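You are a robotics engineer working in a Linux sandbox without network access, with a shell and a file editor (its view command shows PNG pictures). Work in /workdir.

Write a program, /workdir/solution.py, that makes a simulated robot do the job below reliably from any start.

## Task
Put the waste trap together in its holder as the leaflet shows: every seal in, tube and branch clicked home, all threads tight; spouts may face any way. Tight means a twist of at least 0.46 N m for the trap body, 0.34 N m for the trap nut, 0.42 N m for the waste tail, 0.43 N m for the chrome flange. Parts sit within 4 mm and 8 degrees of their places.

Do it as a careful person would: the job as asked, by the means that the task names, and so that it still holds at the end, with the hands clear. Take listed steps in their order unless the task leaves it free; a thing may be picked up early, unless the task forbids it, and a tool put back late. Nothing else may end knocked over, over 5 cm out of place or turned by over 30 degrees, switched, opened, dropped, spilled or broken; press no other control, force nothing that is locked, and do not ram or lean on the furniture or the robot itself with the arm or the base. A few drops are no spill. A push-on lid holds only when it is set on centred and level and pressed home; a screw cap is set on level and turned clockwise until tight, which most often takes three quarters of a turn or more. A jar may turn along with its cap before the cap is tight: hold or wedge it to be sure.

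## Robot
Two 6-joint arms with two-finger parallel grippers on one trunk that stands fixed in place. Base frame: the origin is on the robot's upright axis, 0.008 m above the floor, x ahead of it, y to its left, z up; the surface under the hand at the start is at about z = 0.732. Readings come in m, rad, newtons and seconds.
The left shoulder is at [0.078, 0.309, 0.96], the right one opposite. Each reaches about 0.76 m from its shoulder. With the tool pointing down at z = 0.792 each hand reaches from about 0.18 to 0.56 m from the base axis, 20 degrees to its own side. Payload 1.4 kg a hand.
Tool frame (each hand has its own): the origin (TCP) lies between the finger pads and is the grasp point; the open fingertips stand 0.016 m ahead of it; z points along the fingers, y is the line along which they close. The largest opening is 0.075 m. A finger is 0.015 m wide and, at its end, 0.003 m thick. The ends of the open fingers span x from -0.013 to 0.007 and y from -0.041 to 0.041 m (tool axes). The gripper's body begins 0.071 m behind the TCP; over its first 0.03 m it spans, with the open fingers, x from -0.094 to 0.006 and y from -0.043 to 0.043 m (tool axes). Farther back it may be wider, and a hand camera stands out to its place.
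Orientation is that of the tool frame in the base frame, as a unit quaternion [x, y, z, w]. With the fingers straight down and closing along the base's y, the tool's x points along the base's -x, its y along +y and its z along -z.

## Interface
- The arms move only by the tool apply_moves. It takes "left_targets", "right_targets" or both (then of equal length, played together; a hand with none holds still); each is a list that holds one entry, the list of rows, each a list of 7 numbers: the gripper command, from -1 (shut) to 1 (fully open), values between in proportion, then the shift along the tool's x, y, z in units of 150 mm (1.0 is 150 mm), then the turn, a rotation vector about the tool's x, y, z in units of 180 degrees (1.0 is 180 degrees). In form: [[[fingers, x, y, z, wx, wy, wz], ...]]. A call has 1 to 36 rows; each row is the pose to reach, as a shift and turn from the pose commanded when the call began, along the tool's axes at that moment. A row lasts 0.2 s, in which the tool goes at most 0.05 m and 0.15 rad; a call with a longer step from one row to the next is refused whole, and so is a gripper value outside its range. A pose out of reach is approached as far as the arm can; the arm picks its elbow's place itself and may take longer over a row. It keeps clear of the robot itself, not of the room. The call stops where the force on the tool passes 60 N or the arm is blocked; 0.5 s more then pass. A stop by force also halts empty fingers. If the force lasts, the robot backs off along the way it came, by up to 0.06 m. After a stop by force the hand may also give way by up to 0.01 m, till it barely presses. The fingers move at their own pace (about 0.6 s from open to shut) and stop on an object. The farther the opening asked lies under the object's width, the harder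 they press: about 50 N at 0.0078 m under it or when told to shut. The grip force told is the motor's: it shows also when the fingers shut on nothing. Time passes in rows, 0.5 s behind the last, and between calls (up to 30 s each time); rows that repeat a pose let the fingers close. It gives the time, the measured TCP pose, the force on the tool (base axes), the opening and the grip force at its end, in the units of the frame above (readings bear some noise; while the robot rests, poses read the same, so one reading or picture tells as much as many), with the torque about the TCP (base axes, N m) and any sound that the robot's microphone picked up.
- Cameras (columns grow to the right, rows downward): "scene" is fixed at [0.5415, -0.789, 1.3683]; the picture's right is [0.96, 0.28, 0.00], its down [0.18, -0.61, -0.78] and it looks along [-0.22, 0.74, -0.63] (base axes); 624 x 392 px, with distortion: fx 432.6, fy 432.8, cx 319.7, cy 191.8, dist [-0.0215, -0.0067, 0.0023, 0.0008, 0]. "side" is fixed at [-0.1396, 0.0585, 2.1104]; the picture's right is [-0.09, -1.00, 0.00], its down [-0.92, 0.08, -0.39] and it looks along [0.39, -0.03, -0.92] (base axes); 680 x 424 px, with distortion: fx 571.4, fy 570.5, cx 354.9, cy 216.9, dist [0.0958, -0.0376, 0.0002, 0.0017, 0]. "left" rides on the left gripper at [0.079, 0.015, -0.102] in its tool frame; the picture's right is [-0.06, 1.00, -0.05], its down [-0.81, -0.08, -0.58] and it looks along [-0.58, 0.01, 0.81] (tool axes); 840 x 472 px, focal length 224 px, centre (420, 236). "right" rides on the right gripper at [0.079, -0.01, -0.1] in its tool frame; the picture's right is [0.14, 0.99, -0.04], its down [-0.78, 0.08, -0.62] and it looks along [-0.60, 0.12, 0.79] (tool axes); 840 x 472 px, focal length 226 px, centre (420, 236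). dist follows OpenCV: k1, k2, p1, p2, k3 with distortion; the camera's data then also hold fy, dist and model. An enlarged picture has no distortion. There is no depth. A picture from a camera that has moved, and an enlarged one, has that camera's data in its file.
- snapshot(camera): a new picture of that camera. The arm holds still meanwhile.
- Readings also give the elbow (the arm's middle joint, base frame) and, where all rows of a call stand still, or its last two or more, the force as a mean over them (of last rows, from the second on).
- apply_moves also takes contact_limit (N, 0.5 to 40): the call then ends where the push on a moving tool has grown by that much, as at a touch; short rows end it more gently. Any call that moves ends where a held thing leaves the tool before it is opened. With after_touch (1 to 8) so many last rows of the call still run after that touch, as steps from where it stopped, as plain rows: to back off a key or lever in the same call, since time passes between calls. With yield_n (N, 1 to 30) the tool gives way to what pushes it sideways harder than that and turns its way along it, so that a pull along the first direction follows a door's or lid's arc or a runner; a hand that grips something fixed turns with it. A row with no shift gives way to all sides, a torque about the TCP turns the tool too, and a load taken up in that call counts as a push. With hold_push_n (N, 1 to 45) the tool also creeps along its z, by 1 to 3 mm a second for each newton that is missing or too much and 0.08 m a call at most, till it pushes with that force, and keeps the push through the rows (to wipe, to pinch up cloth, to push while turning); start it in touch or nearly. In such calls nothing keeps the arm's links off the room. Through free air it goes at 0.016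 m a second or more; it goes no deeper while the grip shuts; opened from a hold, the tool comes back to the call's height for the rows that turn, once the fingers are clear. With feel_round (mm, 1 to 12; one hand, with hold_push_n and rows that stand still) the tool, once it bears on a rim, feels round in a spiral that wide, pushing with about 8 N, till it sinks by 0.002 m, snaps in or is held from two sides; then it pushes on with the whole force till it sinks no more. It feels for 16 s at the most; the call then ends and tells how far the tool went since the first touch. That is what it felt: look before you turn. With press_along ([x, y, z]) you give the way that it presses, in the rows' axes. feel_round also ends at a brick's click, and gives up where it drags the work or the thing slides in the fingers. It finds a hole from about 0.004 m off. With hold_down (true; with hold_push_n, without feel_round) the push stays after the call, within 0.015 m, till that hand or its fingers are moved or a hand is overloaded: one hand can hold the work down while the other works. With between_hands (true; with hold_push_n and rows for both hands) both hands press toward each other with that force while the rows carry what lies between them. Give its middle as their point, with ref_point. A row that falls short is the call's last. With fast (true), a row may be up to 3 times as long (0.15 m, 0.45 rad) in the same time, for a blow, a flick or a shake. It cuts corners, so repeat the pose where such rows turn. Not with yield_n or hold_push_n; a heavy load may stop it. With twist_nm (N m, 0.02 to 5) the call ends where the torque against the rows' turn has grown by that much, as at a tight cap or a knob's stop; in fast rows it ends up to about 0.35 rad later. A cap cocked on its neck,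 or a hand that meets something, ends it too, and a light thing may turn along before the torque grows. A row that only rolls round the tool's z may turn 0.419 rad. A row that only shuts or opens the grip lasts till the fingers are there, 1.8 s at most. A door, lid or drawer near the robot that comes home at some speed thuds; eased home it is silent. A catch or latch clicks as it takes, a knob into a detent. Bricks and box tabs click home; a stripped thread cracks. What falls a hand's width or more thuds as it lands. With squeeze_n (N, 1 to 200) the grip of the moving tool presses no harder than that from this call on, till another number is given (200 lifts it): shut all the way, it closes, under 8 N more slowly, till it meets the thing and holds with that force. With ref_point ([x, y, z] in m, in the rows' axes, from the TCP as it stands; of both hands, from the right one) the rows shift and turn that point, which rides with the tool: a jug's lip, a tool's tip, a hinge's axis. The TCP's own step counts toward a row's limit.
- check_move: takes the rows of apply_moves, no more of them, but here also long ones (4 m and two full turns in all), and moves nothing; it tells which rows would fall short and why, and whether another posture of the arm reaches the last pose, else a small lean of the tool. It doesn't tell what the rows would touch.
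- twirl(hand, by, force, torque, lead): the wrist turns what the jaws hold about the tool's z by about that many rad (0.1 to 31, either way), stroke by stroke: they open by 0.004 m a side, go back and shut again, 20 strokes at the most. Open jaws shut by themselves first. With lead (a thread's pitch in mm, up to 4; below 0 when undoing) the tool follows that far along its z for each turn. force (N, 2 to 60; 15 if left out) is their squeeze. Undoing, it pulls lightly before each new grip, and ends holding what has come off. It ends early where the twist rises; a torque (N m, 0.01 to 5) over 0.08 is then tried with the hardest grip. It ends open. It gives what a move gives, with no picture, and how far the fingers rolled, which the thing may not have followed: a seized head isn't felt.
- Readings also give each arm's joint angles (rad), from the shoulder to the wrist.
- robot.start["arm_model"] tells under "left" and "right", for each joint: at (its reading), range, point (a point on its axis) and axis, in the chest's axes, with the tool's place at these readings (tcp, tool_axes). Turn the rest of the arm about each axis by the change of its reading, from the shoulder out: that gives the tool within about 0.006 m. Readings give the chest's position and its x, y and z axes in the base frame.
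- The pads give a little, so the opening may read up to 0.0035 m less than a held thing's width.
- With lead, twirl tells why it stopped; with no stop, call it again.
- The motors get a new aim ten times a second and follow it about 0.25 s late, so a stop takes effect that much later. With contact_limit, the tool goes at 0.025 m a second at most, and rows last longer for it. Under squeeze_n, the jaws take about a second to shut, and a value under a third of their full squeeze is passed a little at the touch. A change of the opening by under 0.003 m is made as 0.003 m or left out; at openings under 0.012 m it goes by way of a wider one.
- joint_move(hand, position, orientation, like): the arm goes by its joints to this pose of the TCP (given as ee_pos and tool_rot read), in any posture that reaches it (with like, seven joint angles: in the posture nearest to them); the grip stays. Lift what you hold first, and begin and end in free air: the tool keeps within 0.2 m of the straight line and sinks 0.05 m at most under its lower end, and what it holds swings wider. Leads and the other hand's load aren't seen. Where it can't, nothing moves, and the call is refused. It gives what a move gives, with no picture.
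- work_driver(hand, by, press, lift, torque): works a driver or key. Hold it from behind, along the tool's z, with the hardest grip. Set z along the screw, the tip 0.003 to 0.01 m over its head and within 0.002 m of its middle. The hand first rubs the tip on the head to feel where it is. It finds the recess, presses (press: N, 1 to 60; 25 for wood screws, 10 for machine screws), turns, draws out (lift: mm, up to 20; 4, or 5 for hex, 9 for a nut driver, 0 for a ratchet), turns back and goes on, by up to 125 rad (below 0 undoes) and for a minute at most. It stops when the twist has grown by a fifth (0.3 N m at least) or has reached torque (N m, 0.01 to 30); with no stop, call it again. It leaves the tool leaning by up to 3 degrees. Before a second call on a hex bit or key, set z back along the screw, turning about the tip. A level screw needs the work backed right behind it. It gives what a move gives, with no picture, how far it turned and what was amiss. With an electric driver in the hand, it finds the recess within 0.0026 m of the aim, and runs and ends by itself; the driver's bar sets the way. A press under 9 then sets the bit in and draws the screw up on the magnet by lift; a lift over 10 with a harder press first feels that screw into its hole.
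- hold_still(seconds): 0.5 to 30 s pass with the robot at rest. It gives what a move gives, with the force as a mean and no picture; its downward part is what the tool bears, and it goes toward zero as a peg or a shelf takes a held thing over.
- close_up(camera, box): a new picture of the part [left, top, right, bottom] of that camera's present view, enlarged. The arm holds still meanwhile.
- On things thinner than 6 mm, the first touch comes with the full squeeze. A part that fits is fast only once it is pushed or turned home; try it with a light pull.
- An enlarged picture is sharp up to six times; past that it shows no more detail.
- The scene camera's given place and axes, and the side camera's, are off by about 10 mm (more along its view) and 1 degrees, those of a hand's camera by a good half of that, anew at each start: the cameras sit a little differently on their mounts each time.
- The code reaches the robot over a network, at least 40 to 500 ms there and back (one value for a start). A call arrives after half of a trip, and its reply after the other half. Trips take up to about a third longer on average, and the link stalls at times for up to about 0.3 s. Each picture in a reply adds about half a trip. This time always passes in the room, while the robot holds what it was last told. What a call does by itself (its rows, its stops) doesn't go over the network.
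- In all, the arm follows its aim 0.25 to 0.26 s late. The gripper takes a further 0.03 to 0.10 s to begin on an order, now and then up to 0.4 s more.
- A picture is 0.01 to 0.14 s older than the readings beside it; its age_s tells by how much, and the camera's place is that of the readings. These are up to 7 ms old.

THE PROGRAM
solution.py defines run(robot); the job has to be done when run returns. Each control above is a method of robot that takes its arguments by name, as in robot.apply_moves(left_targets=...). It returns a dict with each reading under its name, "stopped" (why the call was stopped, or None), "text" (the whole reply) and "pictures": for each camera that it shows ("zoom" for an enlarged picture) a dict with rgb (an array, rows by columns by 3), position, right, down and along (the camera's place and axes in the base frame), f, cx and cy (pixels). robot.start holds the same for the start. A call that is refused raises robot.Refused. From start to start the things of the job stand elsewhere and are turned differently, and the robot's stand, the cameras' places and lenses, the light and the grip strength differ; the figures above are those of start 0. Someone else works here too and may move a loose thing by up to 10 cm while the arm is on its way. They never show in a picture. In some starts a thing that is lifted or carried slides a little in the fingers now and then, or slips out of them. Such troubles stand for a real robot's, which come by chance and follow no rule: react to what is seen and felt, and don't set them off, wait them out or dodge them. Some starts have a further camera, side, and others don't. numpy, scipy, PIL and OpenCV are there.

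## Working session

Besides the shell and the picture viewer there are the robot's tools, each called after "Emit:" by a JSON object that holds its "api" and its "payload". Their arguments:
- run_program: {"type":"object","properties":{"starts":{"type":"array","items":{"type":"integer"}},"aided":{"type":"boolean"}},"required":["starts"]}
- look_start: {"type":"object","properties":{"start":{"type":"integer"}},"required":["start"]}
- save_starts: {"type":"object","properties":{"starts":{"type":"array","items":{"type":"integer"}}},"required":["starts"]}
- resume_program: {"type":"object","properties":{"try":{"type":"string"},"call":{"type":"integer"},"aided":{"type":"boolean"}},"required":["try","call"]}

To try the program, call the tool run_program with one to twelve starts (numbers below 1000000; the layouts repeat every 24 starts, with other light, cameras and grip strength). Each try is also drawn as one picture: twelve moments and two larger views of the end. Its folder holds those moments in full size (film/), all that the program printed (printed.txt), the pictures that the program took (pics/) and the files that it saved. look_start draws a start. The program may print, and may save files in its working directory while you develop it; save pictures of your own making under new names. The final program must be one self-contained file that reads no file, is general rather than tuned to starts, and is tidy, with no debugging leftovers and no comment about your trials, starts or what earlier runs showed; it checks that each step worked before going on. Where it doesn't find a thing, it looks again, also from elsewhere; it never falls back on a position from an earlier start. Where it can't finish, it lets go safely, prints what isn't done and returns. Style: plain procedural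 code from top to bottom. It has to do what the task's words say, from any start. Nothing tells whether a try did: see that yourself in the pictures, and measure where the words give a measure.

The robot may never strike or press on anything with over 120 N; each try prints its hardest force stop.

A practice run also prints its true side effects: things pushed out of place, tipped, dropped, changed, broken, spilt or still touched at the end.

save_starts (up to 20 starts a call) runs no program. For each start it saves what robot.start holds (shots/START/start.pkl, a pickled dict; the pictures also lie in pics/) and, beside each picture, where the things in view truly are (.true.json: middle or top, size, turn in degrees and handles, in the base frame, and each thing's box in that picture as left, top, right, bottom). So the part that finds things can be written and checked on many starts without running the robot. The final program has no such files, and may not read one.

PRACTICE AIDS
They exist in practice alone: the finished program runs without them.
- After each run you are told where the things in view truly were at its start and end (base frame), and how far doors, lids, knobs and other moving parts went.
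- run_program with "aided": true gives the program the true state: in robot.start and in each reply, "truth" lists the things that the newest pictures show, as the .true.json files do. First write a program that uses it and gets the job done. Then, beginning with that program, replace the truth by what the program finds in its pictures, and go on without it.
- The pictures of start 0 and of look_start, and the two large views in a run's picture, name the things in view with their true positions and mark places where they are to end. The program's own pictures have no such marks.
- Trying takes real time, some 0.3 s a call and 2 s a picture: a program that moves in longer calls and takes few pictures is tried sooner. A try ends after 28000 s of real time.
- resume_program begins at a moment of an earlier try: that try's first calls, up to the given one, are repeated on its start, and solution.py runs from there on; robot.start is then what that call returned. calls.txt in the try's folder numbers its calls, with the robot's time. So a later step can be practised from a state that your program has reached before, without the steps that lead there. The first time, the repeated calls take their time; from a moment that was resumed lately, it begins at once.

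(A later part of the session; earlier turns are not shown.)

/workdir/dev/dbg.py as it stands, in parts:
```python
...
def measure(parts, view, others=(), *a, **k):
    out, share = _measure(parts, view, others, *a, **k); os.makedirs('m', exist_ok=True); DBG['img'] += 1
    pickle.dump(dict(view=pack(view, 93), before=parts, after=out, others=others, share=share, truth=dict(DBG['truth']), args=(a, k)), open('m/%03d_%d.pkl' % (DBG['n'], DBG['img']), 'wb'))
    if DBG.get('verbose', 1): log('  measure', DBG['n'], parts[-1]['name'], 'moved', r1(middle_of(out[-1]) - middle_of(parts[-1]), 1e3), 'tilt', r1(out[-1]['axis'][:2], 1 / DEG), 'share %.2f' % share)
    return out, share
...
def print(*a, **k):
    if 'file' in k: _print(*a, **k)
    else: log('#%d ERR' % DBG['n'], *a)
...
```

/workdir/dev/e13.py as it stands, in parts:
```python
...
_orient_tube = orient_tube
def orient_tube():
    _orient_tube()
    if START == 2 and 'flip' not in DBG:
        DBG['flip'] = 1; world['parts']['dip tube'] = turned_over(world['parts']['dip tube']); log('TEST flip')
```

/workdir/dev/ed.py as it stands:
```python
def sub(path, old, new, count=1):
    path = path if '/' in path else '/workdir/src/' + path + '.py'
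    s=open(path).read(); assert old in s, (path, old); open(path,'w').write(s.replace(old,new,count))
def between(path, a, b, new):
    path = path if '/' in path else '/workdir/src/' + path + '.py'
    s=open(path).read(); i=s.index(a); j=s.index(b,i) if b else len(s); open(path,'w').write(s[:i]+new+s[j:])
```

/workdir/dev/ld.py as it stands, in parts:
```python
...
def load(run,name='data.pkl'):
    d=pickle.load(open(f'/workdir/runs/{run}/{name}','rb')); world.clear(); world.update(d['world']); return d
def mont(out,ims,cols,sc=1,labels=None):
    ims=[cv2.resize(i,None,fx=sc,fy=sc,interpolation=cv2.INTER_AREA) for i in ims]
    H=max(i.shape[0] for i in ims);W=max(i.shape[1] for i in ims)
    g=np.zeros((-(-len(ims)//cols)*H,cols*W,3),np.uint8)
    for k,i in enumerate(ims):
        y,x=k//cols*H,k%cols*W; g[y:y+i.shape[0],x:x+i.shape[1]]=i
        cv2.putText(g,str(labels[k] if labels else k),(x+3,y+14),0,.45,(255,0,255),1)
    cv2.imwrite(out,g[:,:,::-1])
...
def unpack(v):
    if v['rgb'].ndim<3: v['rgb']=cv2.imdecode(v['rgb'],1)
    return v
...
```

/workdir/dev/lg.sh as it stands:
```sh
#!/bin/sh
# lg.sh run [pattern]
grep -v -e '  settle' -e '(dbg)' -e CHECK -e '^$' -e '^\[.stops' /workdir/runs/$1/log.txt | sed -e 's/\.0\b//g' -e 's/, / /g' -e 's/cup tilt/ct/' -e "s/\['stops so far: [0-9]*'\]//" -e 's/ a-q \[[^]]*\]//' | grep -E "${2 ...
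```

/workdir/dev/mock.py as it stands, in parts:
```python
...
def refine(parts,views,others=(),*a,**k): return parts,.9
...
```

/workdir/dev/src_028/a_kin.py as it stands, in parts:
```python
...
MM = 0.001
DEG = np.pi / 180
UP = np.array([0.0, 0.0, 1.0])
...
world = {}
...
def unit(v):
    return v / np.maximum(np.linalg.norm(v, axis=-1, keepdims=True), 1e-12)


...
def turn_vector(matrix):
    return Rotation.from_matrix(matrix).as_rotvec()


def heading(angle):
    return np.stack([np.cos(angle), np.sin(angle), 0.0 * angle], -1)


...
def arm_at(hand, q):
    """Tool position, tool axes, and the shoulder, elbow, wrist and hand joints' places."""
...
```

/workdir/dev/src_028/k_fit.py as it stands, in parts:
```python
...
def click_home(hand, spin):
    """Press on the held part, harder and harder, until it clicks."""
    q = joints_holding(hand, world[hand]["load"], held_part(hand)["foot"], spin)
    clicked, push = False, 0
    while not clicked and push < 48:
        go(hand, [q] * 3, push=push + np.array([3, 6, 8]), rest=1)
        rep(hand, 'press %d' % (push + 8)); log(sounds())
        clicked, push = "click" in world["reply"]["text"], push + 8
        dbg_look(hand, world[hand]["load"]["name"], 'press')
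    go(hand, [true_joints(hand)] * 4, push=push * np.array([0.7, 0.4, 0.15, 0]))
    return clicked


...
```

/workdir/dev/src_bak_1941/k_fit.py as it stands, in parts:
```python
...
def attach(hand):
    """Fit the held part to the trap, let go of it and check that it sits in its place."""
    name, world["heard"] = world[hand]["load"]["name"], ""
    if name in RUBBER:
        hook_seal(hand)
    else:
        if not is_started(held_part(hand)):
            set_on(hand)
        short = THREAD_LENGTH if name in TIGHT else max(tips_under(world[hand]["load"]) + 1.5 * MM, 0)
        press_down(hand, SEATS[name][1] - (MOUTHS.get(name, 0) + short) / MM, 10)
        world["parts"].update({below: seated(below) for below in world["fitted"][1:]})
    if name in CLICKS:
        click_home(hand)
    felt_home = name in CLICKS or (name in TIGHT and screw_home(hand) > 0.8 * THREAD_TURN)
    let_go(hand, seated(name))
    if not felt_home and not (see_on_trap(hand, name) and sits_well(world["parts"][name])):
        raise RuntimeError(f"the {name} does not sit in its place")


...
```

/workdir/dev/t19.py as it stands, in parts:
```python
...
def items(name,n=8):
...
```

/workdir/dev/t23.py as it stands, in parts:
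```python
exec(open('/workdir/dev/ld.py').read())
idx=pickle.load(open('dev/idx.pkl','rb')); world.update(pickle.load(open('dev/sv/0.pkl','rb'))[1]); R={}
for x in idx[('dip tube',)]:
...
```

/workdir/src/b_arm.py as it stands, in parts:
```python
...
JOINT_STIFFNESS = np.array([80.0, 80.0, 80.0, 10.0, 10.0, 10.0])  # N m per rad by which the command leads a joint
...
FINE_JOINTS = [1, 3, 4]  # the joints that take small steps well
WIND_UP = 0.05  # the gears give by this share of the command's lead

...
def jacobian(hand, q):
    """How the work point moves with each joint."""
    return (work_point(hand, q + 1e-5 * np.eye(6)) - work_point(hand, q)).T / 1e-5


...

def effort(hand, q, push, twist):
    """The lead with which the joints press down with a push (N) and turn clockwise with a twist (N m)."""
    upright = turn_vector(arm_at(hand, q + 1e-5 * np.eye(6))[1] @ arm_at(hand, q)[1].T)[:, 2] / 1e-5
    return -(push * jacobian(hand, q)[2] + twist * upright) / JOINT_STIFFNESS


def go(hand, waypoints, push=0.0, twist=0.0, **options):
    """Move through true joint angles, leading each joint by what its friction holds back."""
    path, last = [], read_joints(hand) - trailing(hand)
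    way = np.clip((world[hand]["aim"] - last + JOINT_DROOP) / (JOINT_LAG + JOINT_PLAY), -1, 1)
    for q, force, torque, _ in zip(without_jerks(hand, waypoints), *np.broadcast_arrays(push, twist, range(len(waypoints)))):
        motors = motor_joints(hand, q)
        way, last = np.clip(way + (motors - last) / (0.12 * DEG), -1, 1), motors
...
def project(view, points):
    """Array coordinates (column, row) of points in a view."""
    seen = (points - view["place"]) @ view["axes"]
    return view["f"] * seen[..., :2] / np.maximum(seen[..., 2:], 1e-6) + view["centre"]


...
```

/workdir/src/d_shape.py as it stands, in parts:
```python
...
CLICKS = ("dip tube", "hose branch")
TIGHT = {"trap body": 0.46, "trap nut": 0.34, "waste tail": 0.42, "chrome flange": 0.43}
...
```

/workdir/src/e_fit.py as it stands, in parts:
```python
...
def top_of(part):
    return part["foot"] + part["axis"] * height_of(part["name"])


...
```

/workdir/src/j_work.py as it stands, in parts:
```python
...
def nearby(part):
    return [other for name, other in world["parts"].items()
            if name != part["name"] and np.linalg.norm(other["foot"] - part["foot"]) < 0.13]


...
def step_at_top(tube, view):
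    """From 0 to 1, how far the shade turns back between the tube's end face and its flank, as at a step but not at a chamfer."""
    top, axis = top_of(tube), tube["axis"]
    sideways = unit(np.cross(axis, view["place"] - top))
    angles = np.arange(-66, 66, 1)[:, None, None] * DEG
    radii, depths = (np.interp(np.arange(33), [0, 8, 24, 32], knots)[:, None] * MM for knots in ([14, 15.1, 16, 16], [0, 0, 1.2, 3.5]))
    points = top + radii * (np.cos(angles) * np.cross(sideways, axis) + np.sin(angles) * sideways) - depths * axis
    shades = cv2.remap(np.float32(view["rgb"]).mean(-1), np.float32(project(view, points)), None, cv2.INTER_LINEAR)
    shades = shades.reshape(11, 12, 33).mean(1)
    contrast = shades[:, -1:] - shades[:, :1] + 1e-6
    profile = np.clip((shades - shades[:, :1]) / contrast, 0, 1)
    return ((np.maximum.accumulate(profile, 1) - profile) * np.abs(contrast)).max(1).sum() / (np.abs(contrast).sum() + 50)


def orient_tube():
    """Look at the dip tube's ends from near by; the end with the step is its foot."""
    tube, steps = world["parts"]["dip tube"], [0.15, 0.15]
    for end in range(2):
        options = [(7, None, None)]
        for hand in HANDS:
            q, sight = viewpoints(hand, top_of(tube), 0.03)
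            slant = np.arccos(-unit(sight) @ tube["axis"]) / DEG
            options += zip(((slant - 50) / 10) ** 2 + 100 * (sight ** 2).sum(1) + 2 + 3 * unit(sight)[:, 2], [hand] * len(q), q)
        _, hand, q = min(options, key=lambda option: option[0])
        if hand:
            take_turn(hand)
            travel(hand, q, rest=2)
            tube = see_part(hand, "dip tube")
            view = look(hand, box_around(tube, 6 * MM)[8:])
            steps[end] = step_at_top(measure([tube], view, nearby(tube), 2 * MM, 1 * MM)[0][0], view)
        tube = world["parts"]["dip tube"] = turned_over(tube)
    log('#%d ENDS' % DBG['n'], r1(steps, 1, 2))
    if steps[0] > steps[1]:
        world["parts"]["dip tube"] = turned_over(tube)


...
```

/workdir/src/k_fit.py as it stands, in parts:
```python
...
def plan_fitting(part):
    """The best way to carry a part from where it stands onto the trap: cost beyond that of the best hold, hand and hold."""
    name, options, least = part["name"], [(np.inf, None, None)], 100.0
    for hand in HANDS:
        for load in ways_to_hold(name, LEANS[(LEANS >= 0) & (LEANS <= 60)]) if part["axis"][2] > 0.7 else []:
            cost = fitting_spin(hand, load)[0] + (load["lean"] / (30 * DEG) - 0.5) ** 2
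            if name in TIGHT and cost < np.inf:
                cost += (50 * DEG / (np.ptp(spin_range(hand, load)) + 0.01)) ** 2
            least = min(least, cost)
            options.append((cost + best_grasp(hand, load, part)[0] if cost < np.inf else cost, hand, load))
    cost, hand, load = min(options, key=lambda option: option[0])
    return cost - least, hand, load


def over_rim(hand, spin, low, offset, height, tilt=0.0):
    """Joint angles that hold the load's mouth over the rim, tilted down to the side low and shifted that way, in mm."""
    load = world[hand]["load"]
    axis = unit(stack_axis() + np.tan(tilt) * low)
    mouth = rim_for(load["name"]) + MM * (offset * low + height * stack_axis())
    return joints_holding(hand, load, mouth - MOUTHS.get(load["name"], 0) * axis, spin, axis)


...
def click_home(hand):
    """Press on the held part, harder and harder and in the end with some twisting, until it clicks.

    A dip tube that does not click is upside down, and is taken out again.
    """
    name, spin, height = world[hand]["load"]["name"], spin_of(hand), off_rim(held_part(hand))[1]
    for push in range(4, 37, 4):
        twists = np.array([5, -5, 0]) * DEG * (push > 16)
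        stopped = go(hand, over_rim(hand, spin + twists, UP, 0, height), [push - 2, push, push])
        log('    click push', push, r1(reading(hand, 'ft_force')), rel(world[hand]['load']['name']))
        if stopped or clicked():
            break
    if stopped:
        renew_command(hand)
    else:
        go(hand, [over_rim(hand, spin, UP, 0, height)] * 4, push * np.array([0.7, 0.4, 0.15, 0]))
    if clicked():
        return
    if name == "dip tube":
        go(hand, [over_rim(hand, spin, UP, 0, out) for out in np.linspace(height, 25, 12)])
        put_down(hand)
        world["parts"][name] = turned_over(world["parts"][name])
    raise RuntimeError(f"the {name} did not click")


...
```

Emit:
{"api": "resume_program", "payload": {"try": "033_start17", "call": 197, "aided": true}}

```text
start 17: the program ran to its end; ended at 574 s after 46 calls; force stops 1, the hardest at 62 N; side effects: st cup tipped; st tube is still touched; picture: runs/034_start17/film.png
truly, at the start (base frame, m): black cup seal middle [0.427, 0.115, 0.757], turned -83.0 degrees; red pipe seal middle [0.547, 0.188, 0.757], turned 79.0 degrees; yellow slip ring middle [0.341, -0.227, 0.757], turned -82.0 degrees; blue washer middle [0.41, -0.339, 0.757], turned 76.0 degrees; overflow collar middle [0.484, -0.344, 0.757], turned 33.0 degrees; orange sink seal middle [0.452, 0.213, 0.758], turned -104.0 degrees; basin stopper middle [0.648, 0.076, 0.761], turned -136.0 degrees; trap body middle [0.448, -0.239, 0.779], turned -77.0 degrees; dip tube middle [0.517, 0.104, 0.763], turned 108.0 degrees; trap nut middle [0.364, -0.136, 0.759], turned 15.0 degrees; hose branch middle [0.386, -0.018, 0.775], turned 112.0 degrees; waste tail middle [0.671, 0.287, 0.768],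 turned -89.0 degrees; chrome flange middle [0.257, -0.336, 0.761], turned 41.0 degrees; trap cup middle [0.523, -0.038, 0.773], turned -104.0 degrees; green work board middle [0.481, -0.027, 0.749], turned -104.0 degrees
truly, at the end (base frame, m): black cup seal middle [0.44, -0.085, 0.921], turned -6.0 degrees; red pipe seal middle [0.547, 0.188, 0.757], turned 79.0 degrees; yellow slip ring middle [0.342, -0.227, 0.757], turned -82.0 degrees; blue washer middle [0.41, -0.339, 0.757], turned 76.0 degrees; overflow collar middle [0.484, -0.344, 0.757], turned 33.0 degrees; orange sink seal middle [0.452, 0.213, 0.758], turned -104.0 degrees; basin stopper middle [0.648, 0.076, 0.761], turned -136.0 degrees; trap body middle [0.464, -0.059, 0.914], turned 114.0 degrees; dip tube middle [0.501, -0.05, 0.898], turned -55.0 degrees; trap nut middle [0.353, -0.141, 0.759], turned 17.0 degrees; hose branch middle [0.386, -0.018, 0.775], turned 112.0 degrees; waste tail middle [0.672, 0.288, 0.768], turned -89.0 degrees; chrome flange middle [0.257, -0.336, 0.761], turned 41.0 degrees; trap cup middle [0.43, -0.091, 0.925], turned -42.0 degrees; green work board middle [0.482, -0.027, 0.749], turned -104.0 degrees; leaflet middle [0.768, -0.103, 0.869], turned -104.0 degrees
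```

```bash
cd /workdir && sh dev/lg.sh 034_start17 . 230
```

```text
ff 0.00 12 F [1.7 0.2 10.5] Ty -0.05 lead [0.072 0.042 0.096] moved [0.003 0.007 -0.001] tcp 0.069 T [0 -1 -26] t1 ct0
ff 0.00 24 F [-0.8 0.3 21.8] Ty -0.17 lead [0.14 0.087 0.183] moved [0.011 0.011 0.007] tcp 0.130 T [0 -1 -26] t1 ct0
ff 0.00 32 F [0 0 27.6] Ty -0.25 lead [0.181 0.109 0.254] moved [0.021 0.022 -0] tcp 0.166 T [-1 0 -26] t1 ct0
ff 0.00 38 F [0.8 0.4 30.9] Ty -0.24 lead [0.213 0.138 0.296] moved [0.026 0.018 0.006] tcp 0.195 T [-1 0 -26] t1 ct0
#148 TEXT heard: snap
#148 TEXT stopped in row 2 (right hand): the arm was blocked; the commanded pose is now the measured one
ff 0.00 42 F [-2.8 0.6 5.4] Ty 0.02 lead [0.261 0.164 0.346] moved [0.003 0.008 -0.014] tcp 0.231 T [0 0 -28] t1 ct1
ff 0.12 12 F [-0.1 0.6 11.6] Ty -0.09 lead [0.07 0.032 0.066] moved [0.003 0.011 -0.014] tcp 0.058 T [0 0 -28] t1 ct1
ff 0.12 24 F [-2.8 0.6 19.7] Ty -0.14 lead [0.137 0.071 0.118] moved [0.009 0.015 -0.013] tcp 0.113 T [0 0 -27] t0 ct0
ff 0.12 32 F [-5 -0.2 27] Ty -0.2 lead [0.169 0.098 0.145] moved [0.025 0.016 -0.006] tcp 0.142 T [0 0 -27] t0 ct0
ff 0.12 38 F [-3.3 0.4 31.5] Ty -0.24 lead [0.205 0.117 0.174] moved [0.026 0.02 -0.009] tcp 0.168 T [0 0 -27] t0 ct0
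ff 0.12 42 F [-5.5 1 34.4] Ty -0.33 lead [0.224 0.135 0.188] moved [0.031 0.016 -0.005] tcp 0.185 T [0 0 -27] t0 ct0
ff 0.12 46 F [-6.7 0.3 37.1] Ty -0.34 lead [0.244 0.154 0.202] moved [0.036 0.011 -0.002] tcp 0.202 T [0 0 -27] t1 ct0
ff 0.12 50 F [-7.2 0 40.2] Ty -0.4 lead [0.266 0.169 0.219] moved [0.038 0.011 -0.001] tcp 0.219 T [0 0 -27] t1 ct0
#158 TEXT stopped in row 2 (right hand): the arm was blocked; the commanded pose is now the measured one
ff 0.12 54 F [-3.8 0.5 4.9] Ty -0.03 lead [0.328 0.178 0.255] moved [-0 0.016 -0.019] tcp 0.253 T [0 0 -27] t0 ct0
ff 0.20 12 F [-2 -0.9 8] Ty -0.12 lead [0.061 0.042 0.024] moved [0.01 -0.003 0] tcp 0.051 T [1 0 -28] t1 ct1
ff 0.20 24 F [-4 -0.8 21.1] Ty 0.12 lead [0.126 0.08 0.05] moved [0.017 -0.002 -0.003] tcp 0.102 T [0 0 -28] t1 ct1
ff 0.20 32 F [-5.3 0.8 26.2] Ty 0.04 lead [0.158 0.102 0.067] moved [0.032 0.002 -0.003] tcp 0.128 T [0 0 -28] t1 ct1
ff 0.20 38 F [-5.7 -0.6 32.9] Ty 0.08 lead [0.195 0.113 0.086] moved [0.031 0.011 -0.011] tcp 0.152 T [0 0 -27] t0 ct0
ff 0.20 42 F [-8.3 -0.2 33.2] Ty -0.03 lead [0.218 0.123 0.095] moved [0.031 0.014 -0.012] tcp 0.167 T [0 0 -27] t0 ct0
ff 0.20 46 F [-8 -0.2 38.7] Ty 0.07 lead [0.241 0.133 0.104] moved [0.032 0.016 -0.013] tcp 0.183 T [0 0 -27] t0 ct0
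ff 0.20 50 F [-8.7 0.9 43.7] Ty 0.12 lead [0.261 0.148 0.111] moved [0.035 0.014 -0.012] tcp 0.198 T [0 0 -27] t0 ct0
ff 0.20 54 F [-9.9 -0.5 49.1] Ty 0.1 lead [0.285 0.157 0.121] moved [0.036 0.018 -0.014] tcp 0.213 T [0 0 -27] t0 ct0
ff 0.20 58 F [-8.6 -0.2 48.9] Ty 0.1 lead [0.306 0.169 0.13] moved [0.037 0.019 -0.015] tcp 0.228 T [0 0 -27] t0 ct0
#170 TEXT stopped in row 2 (right hand): the arm was blocked; the commanded pose is now the measured one
ff 0.20 62 F [-3.3 0.3 3.1] Ty 0.07 lead [0.373 0.17 0.157] moved [-0.005 0.031 -0.034] tcp 0.261 T [-1 0 -27] t0 ct0
hold pre 0 back 0 F [-9.7 -0.5 22.3] Ty 0.76 lead [0.039 -0.116 0.141] moved [-0.039 0.116 -0.141] tcp 0.007 T [0 0 -28] t1 ct1
hold pre 0 back 0 F [2.1 0 15.6] Ty 0.71 lead [-0.155 -0.147 0.766] moved [0.155 0.147 -0.766] tcp 0.105 T [27 17 -46] t52 ct52
rest F [-1.9 0.2 -1.5] Ty -0.1 lead [-0.039 -0.003 0.005] moved [0.039 0.003 -0.005] tcp 0.021 T [34 21 -68] t85 ct85
hold pre 0 back 0.8 F [1 0.1 -2.2] Ty -0.11 lead [0.076 -0.435 0.326] moved [-0.076 0.435 -0.326] tcp 0.092 T [35 22 -68] t85 ct85
hold pre 0 back 0.8 F [3.6 0.6 6.1] Ty 0.51 lead [0.141 -0.763 0.751] moved [-0.141 0.763 -0.751] tcp 0.124 T [35 21 -76] t96 ct96
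rest F [-2.8 -0.4 -0.7] Ty -0.12 lead [-0 -0.004 0.007] moved [0 0.004 -0.007] tcp 0.001 T [34 20 -82] t105 ct105
hold pre 28 back 0.8 F [-0.3 0.1 21.9] Ty -0.1 lead [0.119 -0.28 0.299] moved [0.057 0.395 -0.077] tcp 0.017 T [28 18 -95] t126 ct126
#185 TEXT stopped in row 20 (right hand): the force on the tool passed its limit at 62 N (the readings are from after the stop); the commanded pose is now the measured one
hold pre 28 back 0.8 F [-0.3 0.9 3.6] Ty -0.04 lead [0.212 -0.448 0.492] moved [-0.036 0.562 -0.27] tcp 0.015 T [29 17 -94] t123 ct123
rest F [-0.4 -0.1 -3] Ty -0.17 lead [0.011 -0.024 0.012] moved [-0.011 0.024 -0.012] tcp 0.003 T [32 20 -84] t108 ct108
```

```bash
cd /workdir
cat > /tmp/e6.py <<'EOF'
exec(open('/workdir/dev/ed.py').read())
between('b_arm','def effort','def go(','''def effort(hand, q, push, twist):
    """The lead with which the joints press down with a push (N) and turn clockwise with a twist (N m).

    A hard push slants a little along the fingers, so that the wrist can bear it.
    """
    upright = turn_vector(arm_at(hand, q + 1e-5 * np.eye(6))[1] @ arm_at(hand, q)[1].T)[:, 2] / 1e-5
    lead = -(push * jacobian(hand, q)[2] + twist * upright) / JOINT_STIFFNESS
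    ahead = heading(q[0]) @ jacobian(hand, q) / JOINT_STIFFNESS
    return lead + ahead * np.clip((MOST_LEAD - lead[1:4].sum()) / ahead[1:4].sum(), 0, 0.18 * push)


''')
sub('b_arm','WIND_UP = 0.05','MOST_LEAD = 0.66  # rad by which the command may be pitched from the tool before the arm counts as blocked\nWIND_UP = 0.05')
sub('k_fit','''    for push in range(4, 37, 4):
        twists = np.array([5, -5, 0]) * DEG * (push > 16)
        stopped = go(hand, over_rim(hand, spin + twists, UP, 0, height), [push - 2, push, push])
''','''    for push in (5, 11, 17, 23, *range(28, 57, 4)):
        stopped = go(hand, [over_rim(hand, spin, UP, 0, height)] * 2, push)
''')
sub('k_fit','harder and harder and in the end with some twisting, until','harder and harder, until')
sub('k_fit','''            if name in TIGHT and cost < np.inf:''','''            if name in CLICKS:
                cost += max(load["lean"] / DEG - 28, 0) / 1.5
            if name in TIGHT and cost < np.inf:''')
EOF
python3 /tmp/e6.py; grep -H ENDS runs/033_start*/log.txt | sed 's/runs.033_//; s/.log.txt//' | cut -c1-70; ls runs/033_start1/m | sed -n '1,200p' | grep -E '^0(8[7-9]|9[0-2])' | tr '\n' ' '; cat dev/ov.py dev/raw.py
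```

```text
start0:#108 ENDS [0.28, 0.15]
start0:#128 ENDS [0.32, 0.15]
start0:#151 ENDS [0.47999998927116394, 0.07999999821186066]
start0:#202 ENDS [0.03999999910593033, 0.5600000023841858]
start1:#92 ENDS [0.16, 0.15]
start12:#108 ENDS [0.029999999329447746, 0.07999999821186066]
start14:#84 ENDS [0.6800000071525574, 0.05999999865889549]
start17:#145 ENDS [0.15, 0.21]
start3:#101 ENDS [0.23, 0.15]
start3:#256 ENDS [0.17, 0.15]
start3:#355 ENDS [0.15, 0.15]
start3:#366 ENDS [0.15, 0.06]
start5:#249 ENDS [0.699999988079071, 0.019999999552965164]
091_20.pkl 092_21.pkl # overlays: ov.py cols scale run:n[,n..] ...
exec(open('/workdir/dev/ld.py').read())
ims=[];lab=[]
for a in sys.argv[3:]:
    run,ns=a.split(':'); world.update(pickle.load(open(sorted(glob.glob(f'/workdir/runs/{run}/ck*.pkl'))[0],'rb'))[1])
    for n in ns.split(','):
        im=None; l=run[4:]+':'+n
        for f in sorted(glob.glob(f'/workdir/runs/{run}/m/{int(n):03d}_*.pkl'),key=lambda f:int(f.split('_')[-1][:-4]))[:2]:
            d=pickle.load(open(f,'rb')); v=unpack(d['view']); im=draw(v,d['after'],d['others'],im,col=(255,0,0) if im is None else (0,0,255)); l+=' %.2f'%d['share']
        ims.append(im); lab.append(l)
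mont('/workdir/dev/a.png',ims,int(sys.argv[1]),float(sys.argv[2]),lab)
# raw pictures: raw.py cols scale run:n[,n..] ...
exec(open('/workdir/dev/ld.py').read())
ims=[];lab=[]
for a in sys.argv[3:]:
    run,ns=a.split(':')
    for n in ns.split(','):
        f=sorted(glob.glob(f'/workdir/runs/{run}/m/{int(n):03d}_*.pkl'))[0]
        ims.append(unpack(pickle.load(open(f,'rb'))['view'])['rgb']); lab.append(run+':'+n)
mont('/workdir/dev/a.png',ims,int(sys.argv[1]),float(sys.argv[2]),lab)
```

```bash
cd /workdir && cat > dev/t25.py <<'EOF'
# tube end zooms
exec(open('/workdir/dev/ld.py').read())
world.update(pickle.load(open('dev/sv/0.pkl','rb'))[1]); ims=[];lab=[]; keep=[]
for f in sorted(glob.glob(f'runs/{sys.argv[1]}_start*/m/*.pkl')):
    d=pickle.load(open(f,'rb'))
    if d.get('args',((),))[0]!=(2*MM,1*MM): continue
    v=unpack(d['view']); p=d['after'][0]; u=project(v,top_of(p)).astype(int); ang=np.arccos(unit(v['place']-top_of(p))@p['axis'])/DEG; keep.append(f)
    im=np.pad(v['rgb'],((200,200),(200,200),(0,0)))[u[1]+30:u[1]+370,u[0]+30:u[0]+370]
    ims.append(im); lab.append('%s:%s a%d s%.2f sh%.2f'%(f.split('start')[1].split('/')[0],f.split('/')[-1][:3],ang,step_at_top(p,v),d['share']))
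pickle.dump(keep,open(f'dev/ends{sys.argv[1]}.pkl','wb')); mont('dev/a.png',ims,5,.8,lab)
EOF
python3 dev/t25.py 033
```

```text
(no output)
```

View /workdir/dev/a.png

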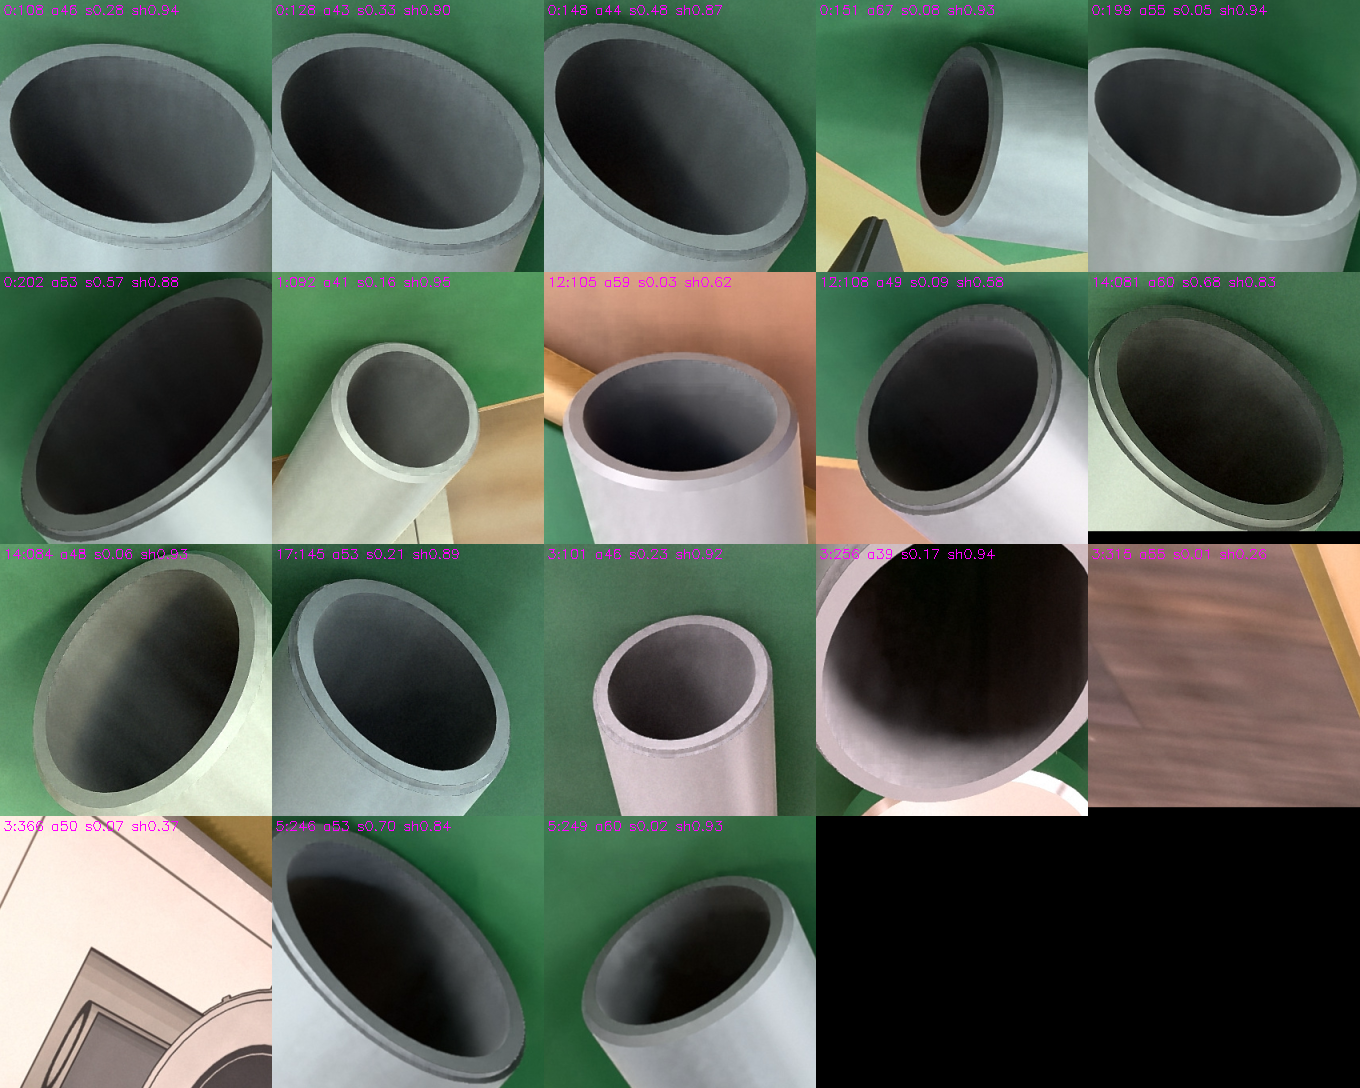

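```bash
cd /workdir && cat > dev/t26.py <<'EOF'
exec(open('/workdir/dev/ld.py').read())
world.update(pickle.load(open('dev/sv/0.pkl','rb'))[1])
def valley(tube, view):
    top, axis = top_of(tube), tube["axis"]
    sideways = unit(np.cross(axis, view["place"] - top))
    angles = np.arange(-66, 66, 1)[:, None, None] * DEG
    radii, depths = (np.interp(np.arange(33), [0, 8, 24, 32], knots)[:, None] * MM for knots in ([14.2, 15.1, 16, 16], [0, 0, 1.2, 3]))
    points = top + radii * (np.cos(angles) * np.cross(sideways, axis) + np.sin(angles) * sideways) - depths * axis
    shades = cv2.remap(np.float32(view["rgb"]).mean(-1), np.float32(project(view, points)), None, cv2.INTER_LINEAR)
    shades = shades.reshape(11, 12, 33).mean(1)
    brim = np.minimum(np.maximum.accumulate(shades, 1), np.maximum.accumulate(shades[:, ::-1], 1)[:, ::-1])
    return (brim - shades).max(1).mean(), np.ptp(shades,axis=1).mean(), shades.mean()
lab='SSSCC SCCSS CSSS- -SC'.replace(' ','')
for f,l in zip(pickle.load(open('dev/ends033.pkl','rb')),lab):
    d=pickle.load(open(f,'rb')); v=unpack(d['view']); (p,),sh=measure(d['before'],v,d['others'],3*MM,3*MM,4*DEG); (p,),sh=refine([p],[v],d['others'],tilt_spread=4*DEG)
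    a,c,m=valley(p,v); print(l,f[9:-4],'sh %.2f old %.2f valley %.1f ptp %.0f mean %.0f  score %.2f'%(sh,step_at_top(p,v),a,c,m,a/(c+10)))
idx=pickle.load(open('dev/idx.pkl','rb')); R={}
for x in idx[('dip tube',)]:
    d=pickle.load(open(x[0],'rb')); v=unpack(d['view']); (p,),s=refine(d['after'],[v],d['others'],tilt_spread=4*DEG)
    ang=np.arccos(unit(v['place']-p['foot']-.07*p['axis'])@p['axis'])/DEG
    if not 33<ang<68 or s<.5: continue
    a,c,m=valley(p,v); R.setdefault(x[0].split('/')[1],[]).append((int(ang),round(float(step_at_top(p,v))*100),100*a/(c+10)))
for k,v in R.items(): print(k,' '.join('%d:%d>%d'%x for x in v[:9]))
EOF
python3 dev/t26.py
```

```text
S start0/m/108_32 sh 0.93 old 0.28 valley 29.5 ptp 47 mean 165  score 0.51
S start0/m/128_36 sh 0.91 old 0.33 valley 29.4 ptp 49 mean 157  score 0.50
S start0/m/148_40 sh 0.87 old 0.47 valley 33.2 ptp 52 mean 148  score 0.54
C start0/m/151_42 sh 0.92 old 0.08 valley 11.5 ptp 78 mean 120  score 0.13
C start0/m/199_50 sh 0.94 old 0.05 valley 2.1 ptp 28 mean 172  score 0.05
S start0/m/202_52 sh 0.88 old 0.56 valley 59.0 ptp 94 mean 119  score 0.57
C start1/m/092_21 sh 0.94 old 0.16 valley 4.9 ptp 43 mean 199  score 0.09
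C start12/m/105_27 sh 0.63 old 0.03 valley 6.6 ptp 144 mean 157  score 0.04
S start12/m/108_29 sh 0.85 old 0.62 valley 71.8 ptp 102 mean 142  score 0.64
S start14/m/081_21 sh 0.82 old 0.67 valley 87.2 ptp 144 mean 118  score 0.56
C start14/m/084_23 sh 0.93 old 0.06 valley 7.5 ptp 84 mean 198  score 0.08
S start17/m/145_19 sh 0.90 old 0.22 valley 37.7 ptp 56 mean 151  score 0.57
S start3/m/101_21 sh 0.91 old 0.24 valley 31.4 ptp 54 mean 186  score 0.49
S start3/m/256_51 sh 0.92 old 0.17 valley 34.3 ptp 150 mean 115  score 0.21
- start3/m/315_60 sh 0.26 old 0.03 valley 2.7 ptp 70 mean 112  score 0.03
- start3/m/366_65 sh 0.38 old 0.06 valley 2.3 ptp 9 mean 199  score 0.12
S start5/m/246_55 sh 0.83 old 0.70 valley 69.6 ptp 92 mean 146  score 0.68
C start5/m/249_57 sh 0.93 old 0.02 valley 1.8 ptp 76 mean 148  score 0.02
028_start0 35:23>62 50:18>38 65:31>31 63:36>43 63:38>38 63:41>46 63:40>46 63:48>50 63:45>46
028_start1 62:3>4
028_start3 63:62>68
028_start5 37:43>49 55:50>58
029_start1 63:4>5
031_start1 61:2>3
031_start13 36:4>3
031_start14 51:5>6
031_start16 45:4>5 62:12>12 62:7>9 62:8>8 62:10>10
031_start2 46:28>52 62:60>66 61:52>55 62:56>61 62:73>70 48:59>68 47:57>65 48:63>70 46:59>65
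031_start3 62:60>67 61:61>70 62:44>70 62:35>67 61:37>68 62:38>71 62:33>68 62:39>65
031_start5 37:48>51 37:51>53 55:43>56 54:47>61 56:66>63 57:59>57 56:52>64 56:43>60
```

```bash
cd /workdir && cat > /tmp/e7.py <<'EOF'
exec(open('/workdir/dev/ed.py').read())
sub('j_work','"""From 0 to 1, how far the shade turns back between the tube\'s end face and its flank, as at a step but not at a chamfer."""','"""From 0 to 1, how dark a line runs between the tube\'s end face and its flank, as at a step but not at a chamfer."""')
sub('j_work','([14, 15.1, 16, 16], [0, 0, 1.2, 3.5])','([14.2, 15.1, 16, 16], [0, 0, 1.2, 3])')
between('j_work','    contrast = shades[:, -1:]','def orient_tube','''    brim = np.minimum(np.maximum.accumulate(shades, 1), np.maximum.accumulate(shades[:, ::-1], 1)[:, ::-1])
    return (brim - shades).max(1).mean() / (np.ptp(shades, axis=1).mean() + 10)


''')
sub('j_work','[0.15, 0.15]','[0.25, 0.25]')
sub('j_work','((slant - 50) / 10) ** 2 + 100 * (sight ** 2).sum(1) + 2 + 3 * unit(sight)[:, 2]','((slant - 53) / 10) ** 2 + 200 * (np.linalg.norm(sight, axis=1) - 0.14) ** 2 + 3 * unit(sight)[:, 2]')
sub('j_work','[(7, None, None)]','[(3.5, None, None)]')
sub('j_work','''            steps[end] = step_at_top(measure([tube], view, nearby(tube), 2 * MM, 1 * MM)[0][0], view)
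''','''            seen = measure([tube], view, nearby(tube), 3 * MM, 3 * MM, 4 * DEG)[0]
            steps[end] = step_at_top(refine(seen, [view], nearby(tube), tilt_spread=4 * DEG)[0][0], view)
''')
sub('/workdir/dev/t25.py','(2*MM,1*MM)','(3*MM,3*MM,4*DEG)')
EOF
python3 /tmp/e7.py; awk '/#108 PICK/,/#215 ERR/' runs/033_start0/log.txt | grep -v -e ENDS -e '^$' | cut -c1-100 | sed 's/, / /g'; echo; awk '/#92 PICK/,/#162 PICK/' runs/033_start1/log.txt | cut -c1-100| sed 's/, / /g'
```

```text
#108 PICK dip tube left lean -105 0 t 184
  settle 4 [0.5 0.7 -2.4] [1.2 1.0 0.8]
#117 ERR Mishap: the grasp missed the dip tube.
#117 PICK dip tube left lean -95 0 t 204
#119 ERR Mishap: the dip tube is not where it was.
  guesses [([594.0 197.0 753.0] [-0.6 0.8 0.0] 1.23) ([636.0 64.0 761.0] [0.2 1.0 0.0] 
#128 PICK dip tube left lean -65 0 t 230
  settle 4 [-2.2 -2.7 -1.1] [1.6 -0.7 -0.4]
#137 ERR Mishap: the grasp missed the dip tube.
#137 PICK dip tube left lean -65 0 t 248
#139 ERR Mishap: the dip tube is not where it was.
  guesses [([592.0 201.0 753.0] [-0.4 0.9 0.0] 1.1) ([641.0 66.0 757.0] [0.2 1.0 0.0] 0
#151 PICK dip tube left lean -60 0 t 279
  settle 7 [3.4 -7.3 2.9] [4.0 -8.7 3.4]
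#162 ERR Mishap: the grasp missed the dip tube.
#162 PICK dip tube left lean -60 0 t 297
  settle 6 [3.0 -6.1 2.8] [3.0 -5.0 3.8]
#172 ERR Mishap: the grasp missed the dip tube.
#172 PICK dip tube left lean -85 0 t 314
  settle 1 [-0.5 -2.2 -1.4] [-0.3 -1.6 -1.3]
#179 picked gap 33.8 off [-2.9 0.0 -1.2] [0.0 0.0 0.0]
#187 PICK dip tube left lean -40 0 t 341
#189 ERR Mishap: the dip tube is not where it was.
  guesses [([337.0 -7.0 755.0] [-0.8 0.6 0.0] 1.3) ([201.0 -152.0 757.0] [0.0 1.0 0.0] 
#202 PICK dip tube left lean -40 0 t 376
  settle 2 [-1.2 -3.0 -1.4] [0.4 0.9 -0.1]
#213 picked gap 32.9 off [-0.8 -1.1 1.7] [-0.9 -1.7 -0.7]
#214 TEXT heard: thud
#214 TEXT stopped in row 5 (left hand): the held thing left the tool; the commanded pose is now the 
#215 ERR Mishap: the dip tube slipped out of the fingers.

#92 PICK dip tube left lean 135 0 t 170
  settle 6 [0.4 -2.9 7.6] [5.3 0.6 10.5]
#102 ERR Mishap: the grasp missed the dip tube.
#102 PICK dip tube left lean 135 0 t 184
  settle 6 [-0.6 -0.1 6.3] [3.7 -0.2 4.3]
#112 ERR Mishap: the grasp missed the dip tube.
#112 PICK dip tube left lean 135 0 t 197
  settle 7 [1.4 -0.3 9.0] [4.7 -0.9 3.9]
#123 ERR Mishap: the grasp missed the dip tube.
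#123 PICK dip tube left lean 140 0 t 211
  settle 7 [1.7 -6.2 10.0] [2.9 0.2 3.3]
#136 picked gap 31.3 off [1.8 -0.0 0.3] [0.6 -1.6 0.5]
#145 PICK dip tube right lean -55 0 t 238
  settle 1 [3.7 -0.6 6.5] [-0.5 0.5 -0.5]
#153 picked gap 31.0 off [-2.3 0.9 1.3] [0.4 -1.5 0.6]
#162 PICK dip tube right lean 40 0 t 271
```

```bash
cd /workdir && ls runs/033_start0/m | sed 's/_.*//' | uniq | tr '\n' ' ' | cut -c 60-; echo; ls runs/033_start1/m | sed 's/_.*//' | uniq | awk '$1>90 && $1<165' | tr '\n' ' '; echo;  ls runs/033_start3/m | sed 's/_.*//' | uniq | awk '$1>255 && $1<300' | tr '\n' ' '
```

```text
 070 075 080 107 108 110 119 127 128 130 139 147 148 150 151 153 164 174 179 181 189 198 199 201 202 205 207 213 

091 092 094 104 114 125 136 138 148 153 155 164 
256 258 265 267 275 282 284 293 
```

```bash
cd /workdir && python3 dev/ov.py 3 .55 033_start0:110,130,153,179,181,207,213 033_start1:94,136 033_start3:282,284,293
```

```text
(no output)
```

View /workdir/dev/a.png

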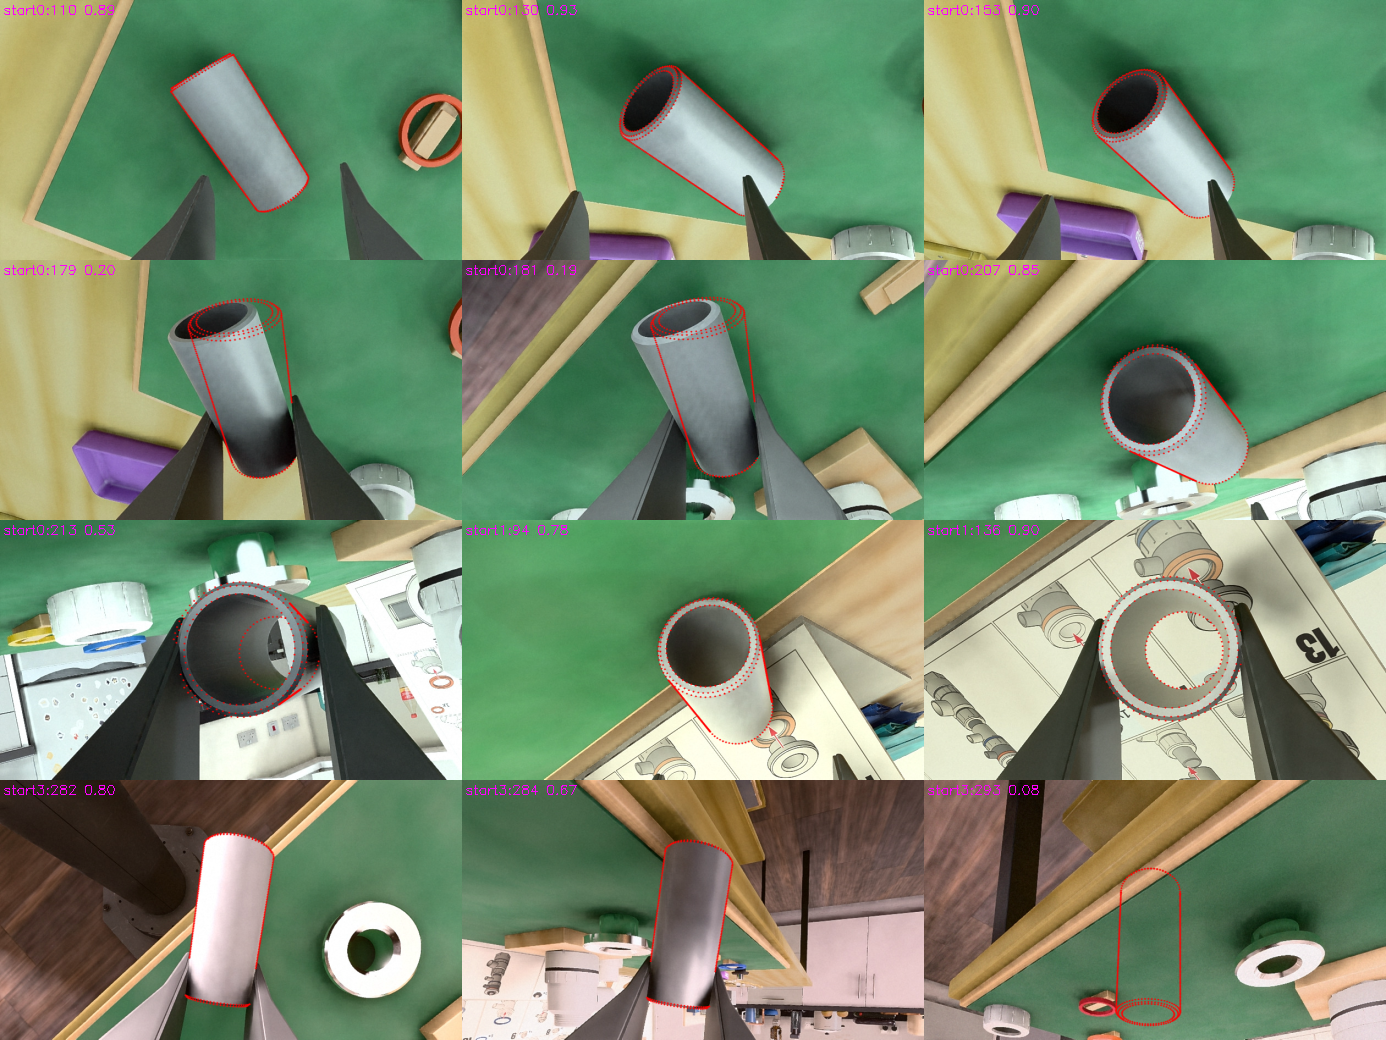

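```bash
cd /workdir && cat > /tmp/t.py <<'EOF'
exec(open('/workdir/dev/ld.py').read())
world.update(pickle.load(open('runs/033_start3/ck97.pkl','rb'))[1]); B=world['board']; print(B['centre'])
for n in (275,282,284,293):
    d=pickle.load(open(sorted(glob.glob(f'runs/033_start3/m/{n}_*'))[0],'rb')); v=d['view']; p=d['after'][0]; b=d['before'][0]
    print(n,v['hand'],'q',v['q'],'gap %.4f'%v['gap'],'foot',p['foot'],p['axis'],'before',b['foot'],b['axis'],'local',(b['foot']-B['centre'])@B['axes'],{k:d['truth']['dip tube'][k] for k in('centre','tilt')})
EOF
python3 /tmp/t.py; sed -n '283,292p' runs/033_start3/calls.txt | tr '\n' ';'; grep -A3 '#273 PICK' runs/033_start3/log.txt | cut -c1-120; ls runs/033_start3/film | tr '\n' ' '; cat runs/033_start3/printed.txt | head
```

```text
[0.529 0.066 0.75 ]
275 right q [0.35  0.95  1.337 1.126 0.603 1.344] gap 0.0538 foot [0.358 0.01  0.769] [ 0.504 -0.864 -0.001] before [0.36  0.008 0.768] [ 0.504 -0.864  0.   ] local [-0.156 -0.087  0.018] {'centre': [0.383, -0.016, 0.776], 'tilt': 90}
282 right q [0.351 0.952 1.341 1.127 0.606 1.351] gap 0.0310 foot [0.357 0.014 0.818] [ 0.494 -0.869 -0.037] before [0.357 0.012 0.817] [ 0.505 -0.863 -0.017] local [-0.159 -0.083  0.067] {'centre': [0.381, -0.011, 0.824], 'tilt': 92}
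284 right q [ 0.711  0.277  2.481 -0.46   0.186  0.005] gap 0.0307 foot [ 0.325 -0.02   0.756] [ 0.171 -0.014  0.985] before [ 0.325 -0.02   0.756] [ 0.177 -0.006  0.984] local [-0.186 -0.12   0.006] {'centre': [0.337, -0.01, 0.797], 'tilt': 10}
293 left q [-0.813  0.193  2.192  0.064  0.03  -0.039] gap 0.0545 foot [0.342 0.006 0.767] [-0.005 -0.01   1.   ] before [0.342 0.007 0.754] [0. 0. 1.] local [-0.174 -0.091  0.004] {'centre': [0.316, 0.146, 0.025], 'tilt': 90}
283 462.0 s apply_moves;284 462.0 s close_up;285 463.5 s apply_moves;286 464.7 s apply_moves;287 465.9 s apply_moves;288 467.1 s apply_moves;289 468.0 s apply_moves;290 469.8 s apply_moves;291 473.9 s apply_moves;292 477.9 s apply_moves;#273 PICK dip tube right lean 54 0 t 441
  settle 3 [-1.1, 4.2, 0.2] [-1.0, 0.9, -1.5]
#282 picked gap 31.0 off [2.6, 0.2, -2.4] [-0.7, -0.6, 1.0]
#290 TEXT heard: thud
00_0s.png 01_24s.png 02_54s.png 03_81s.png 04_106s.png 05_147s.png 06_204s.png 07_253s.png 08_319s.png 09_394s.png 10_531s.png 11_656s.png 
```

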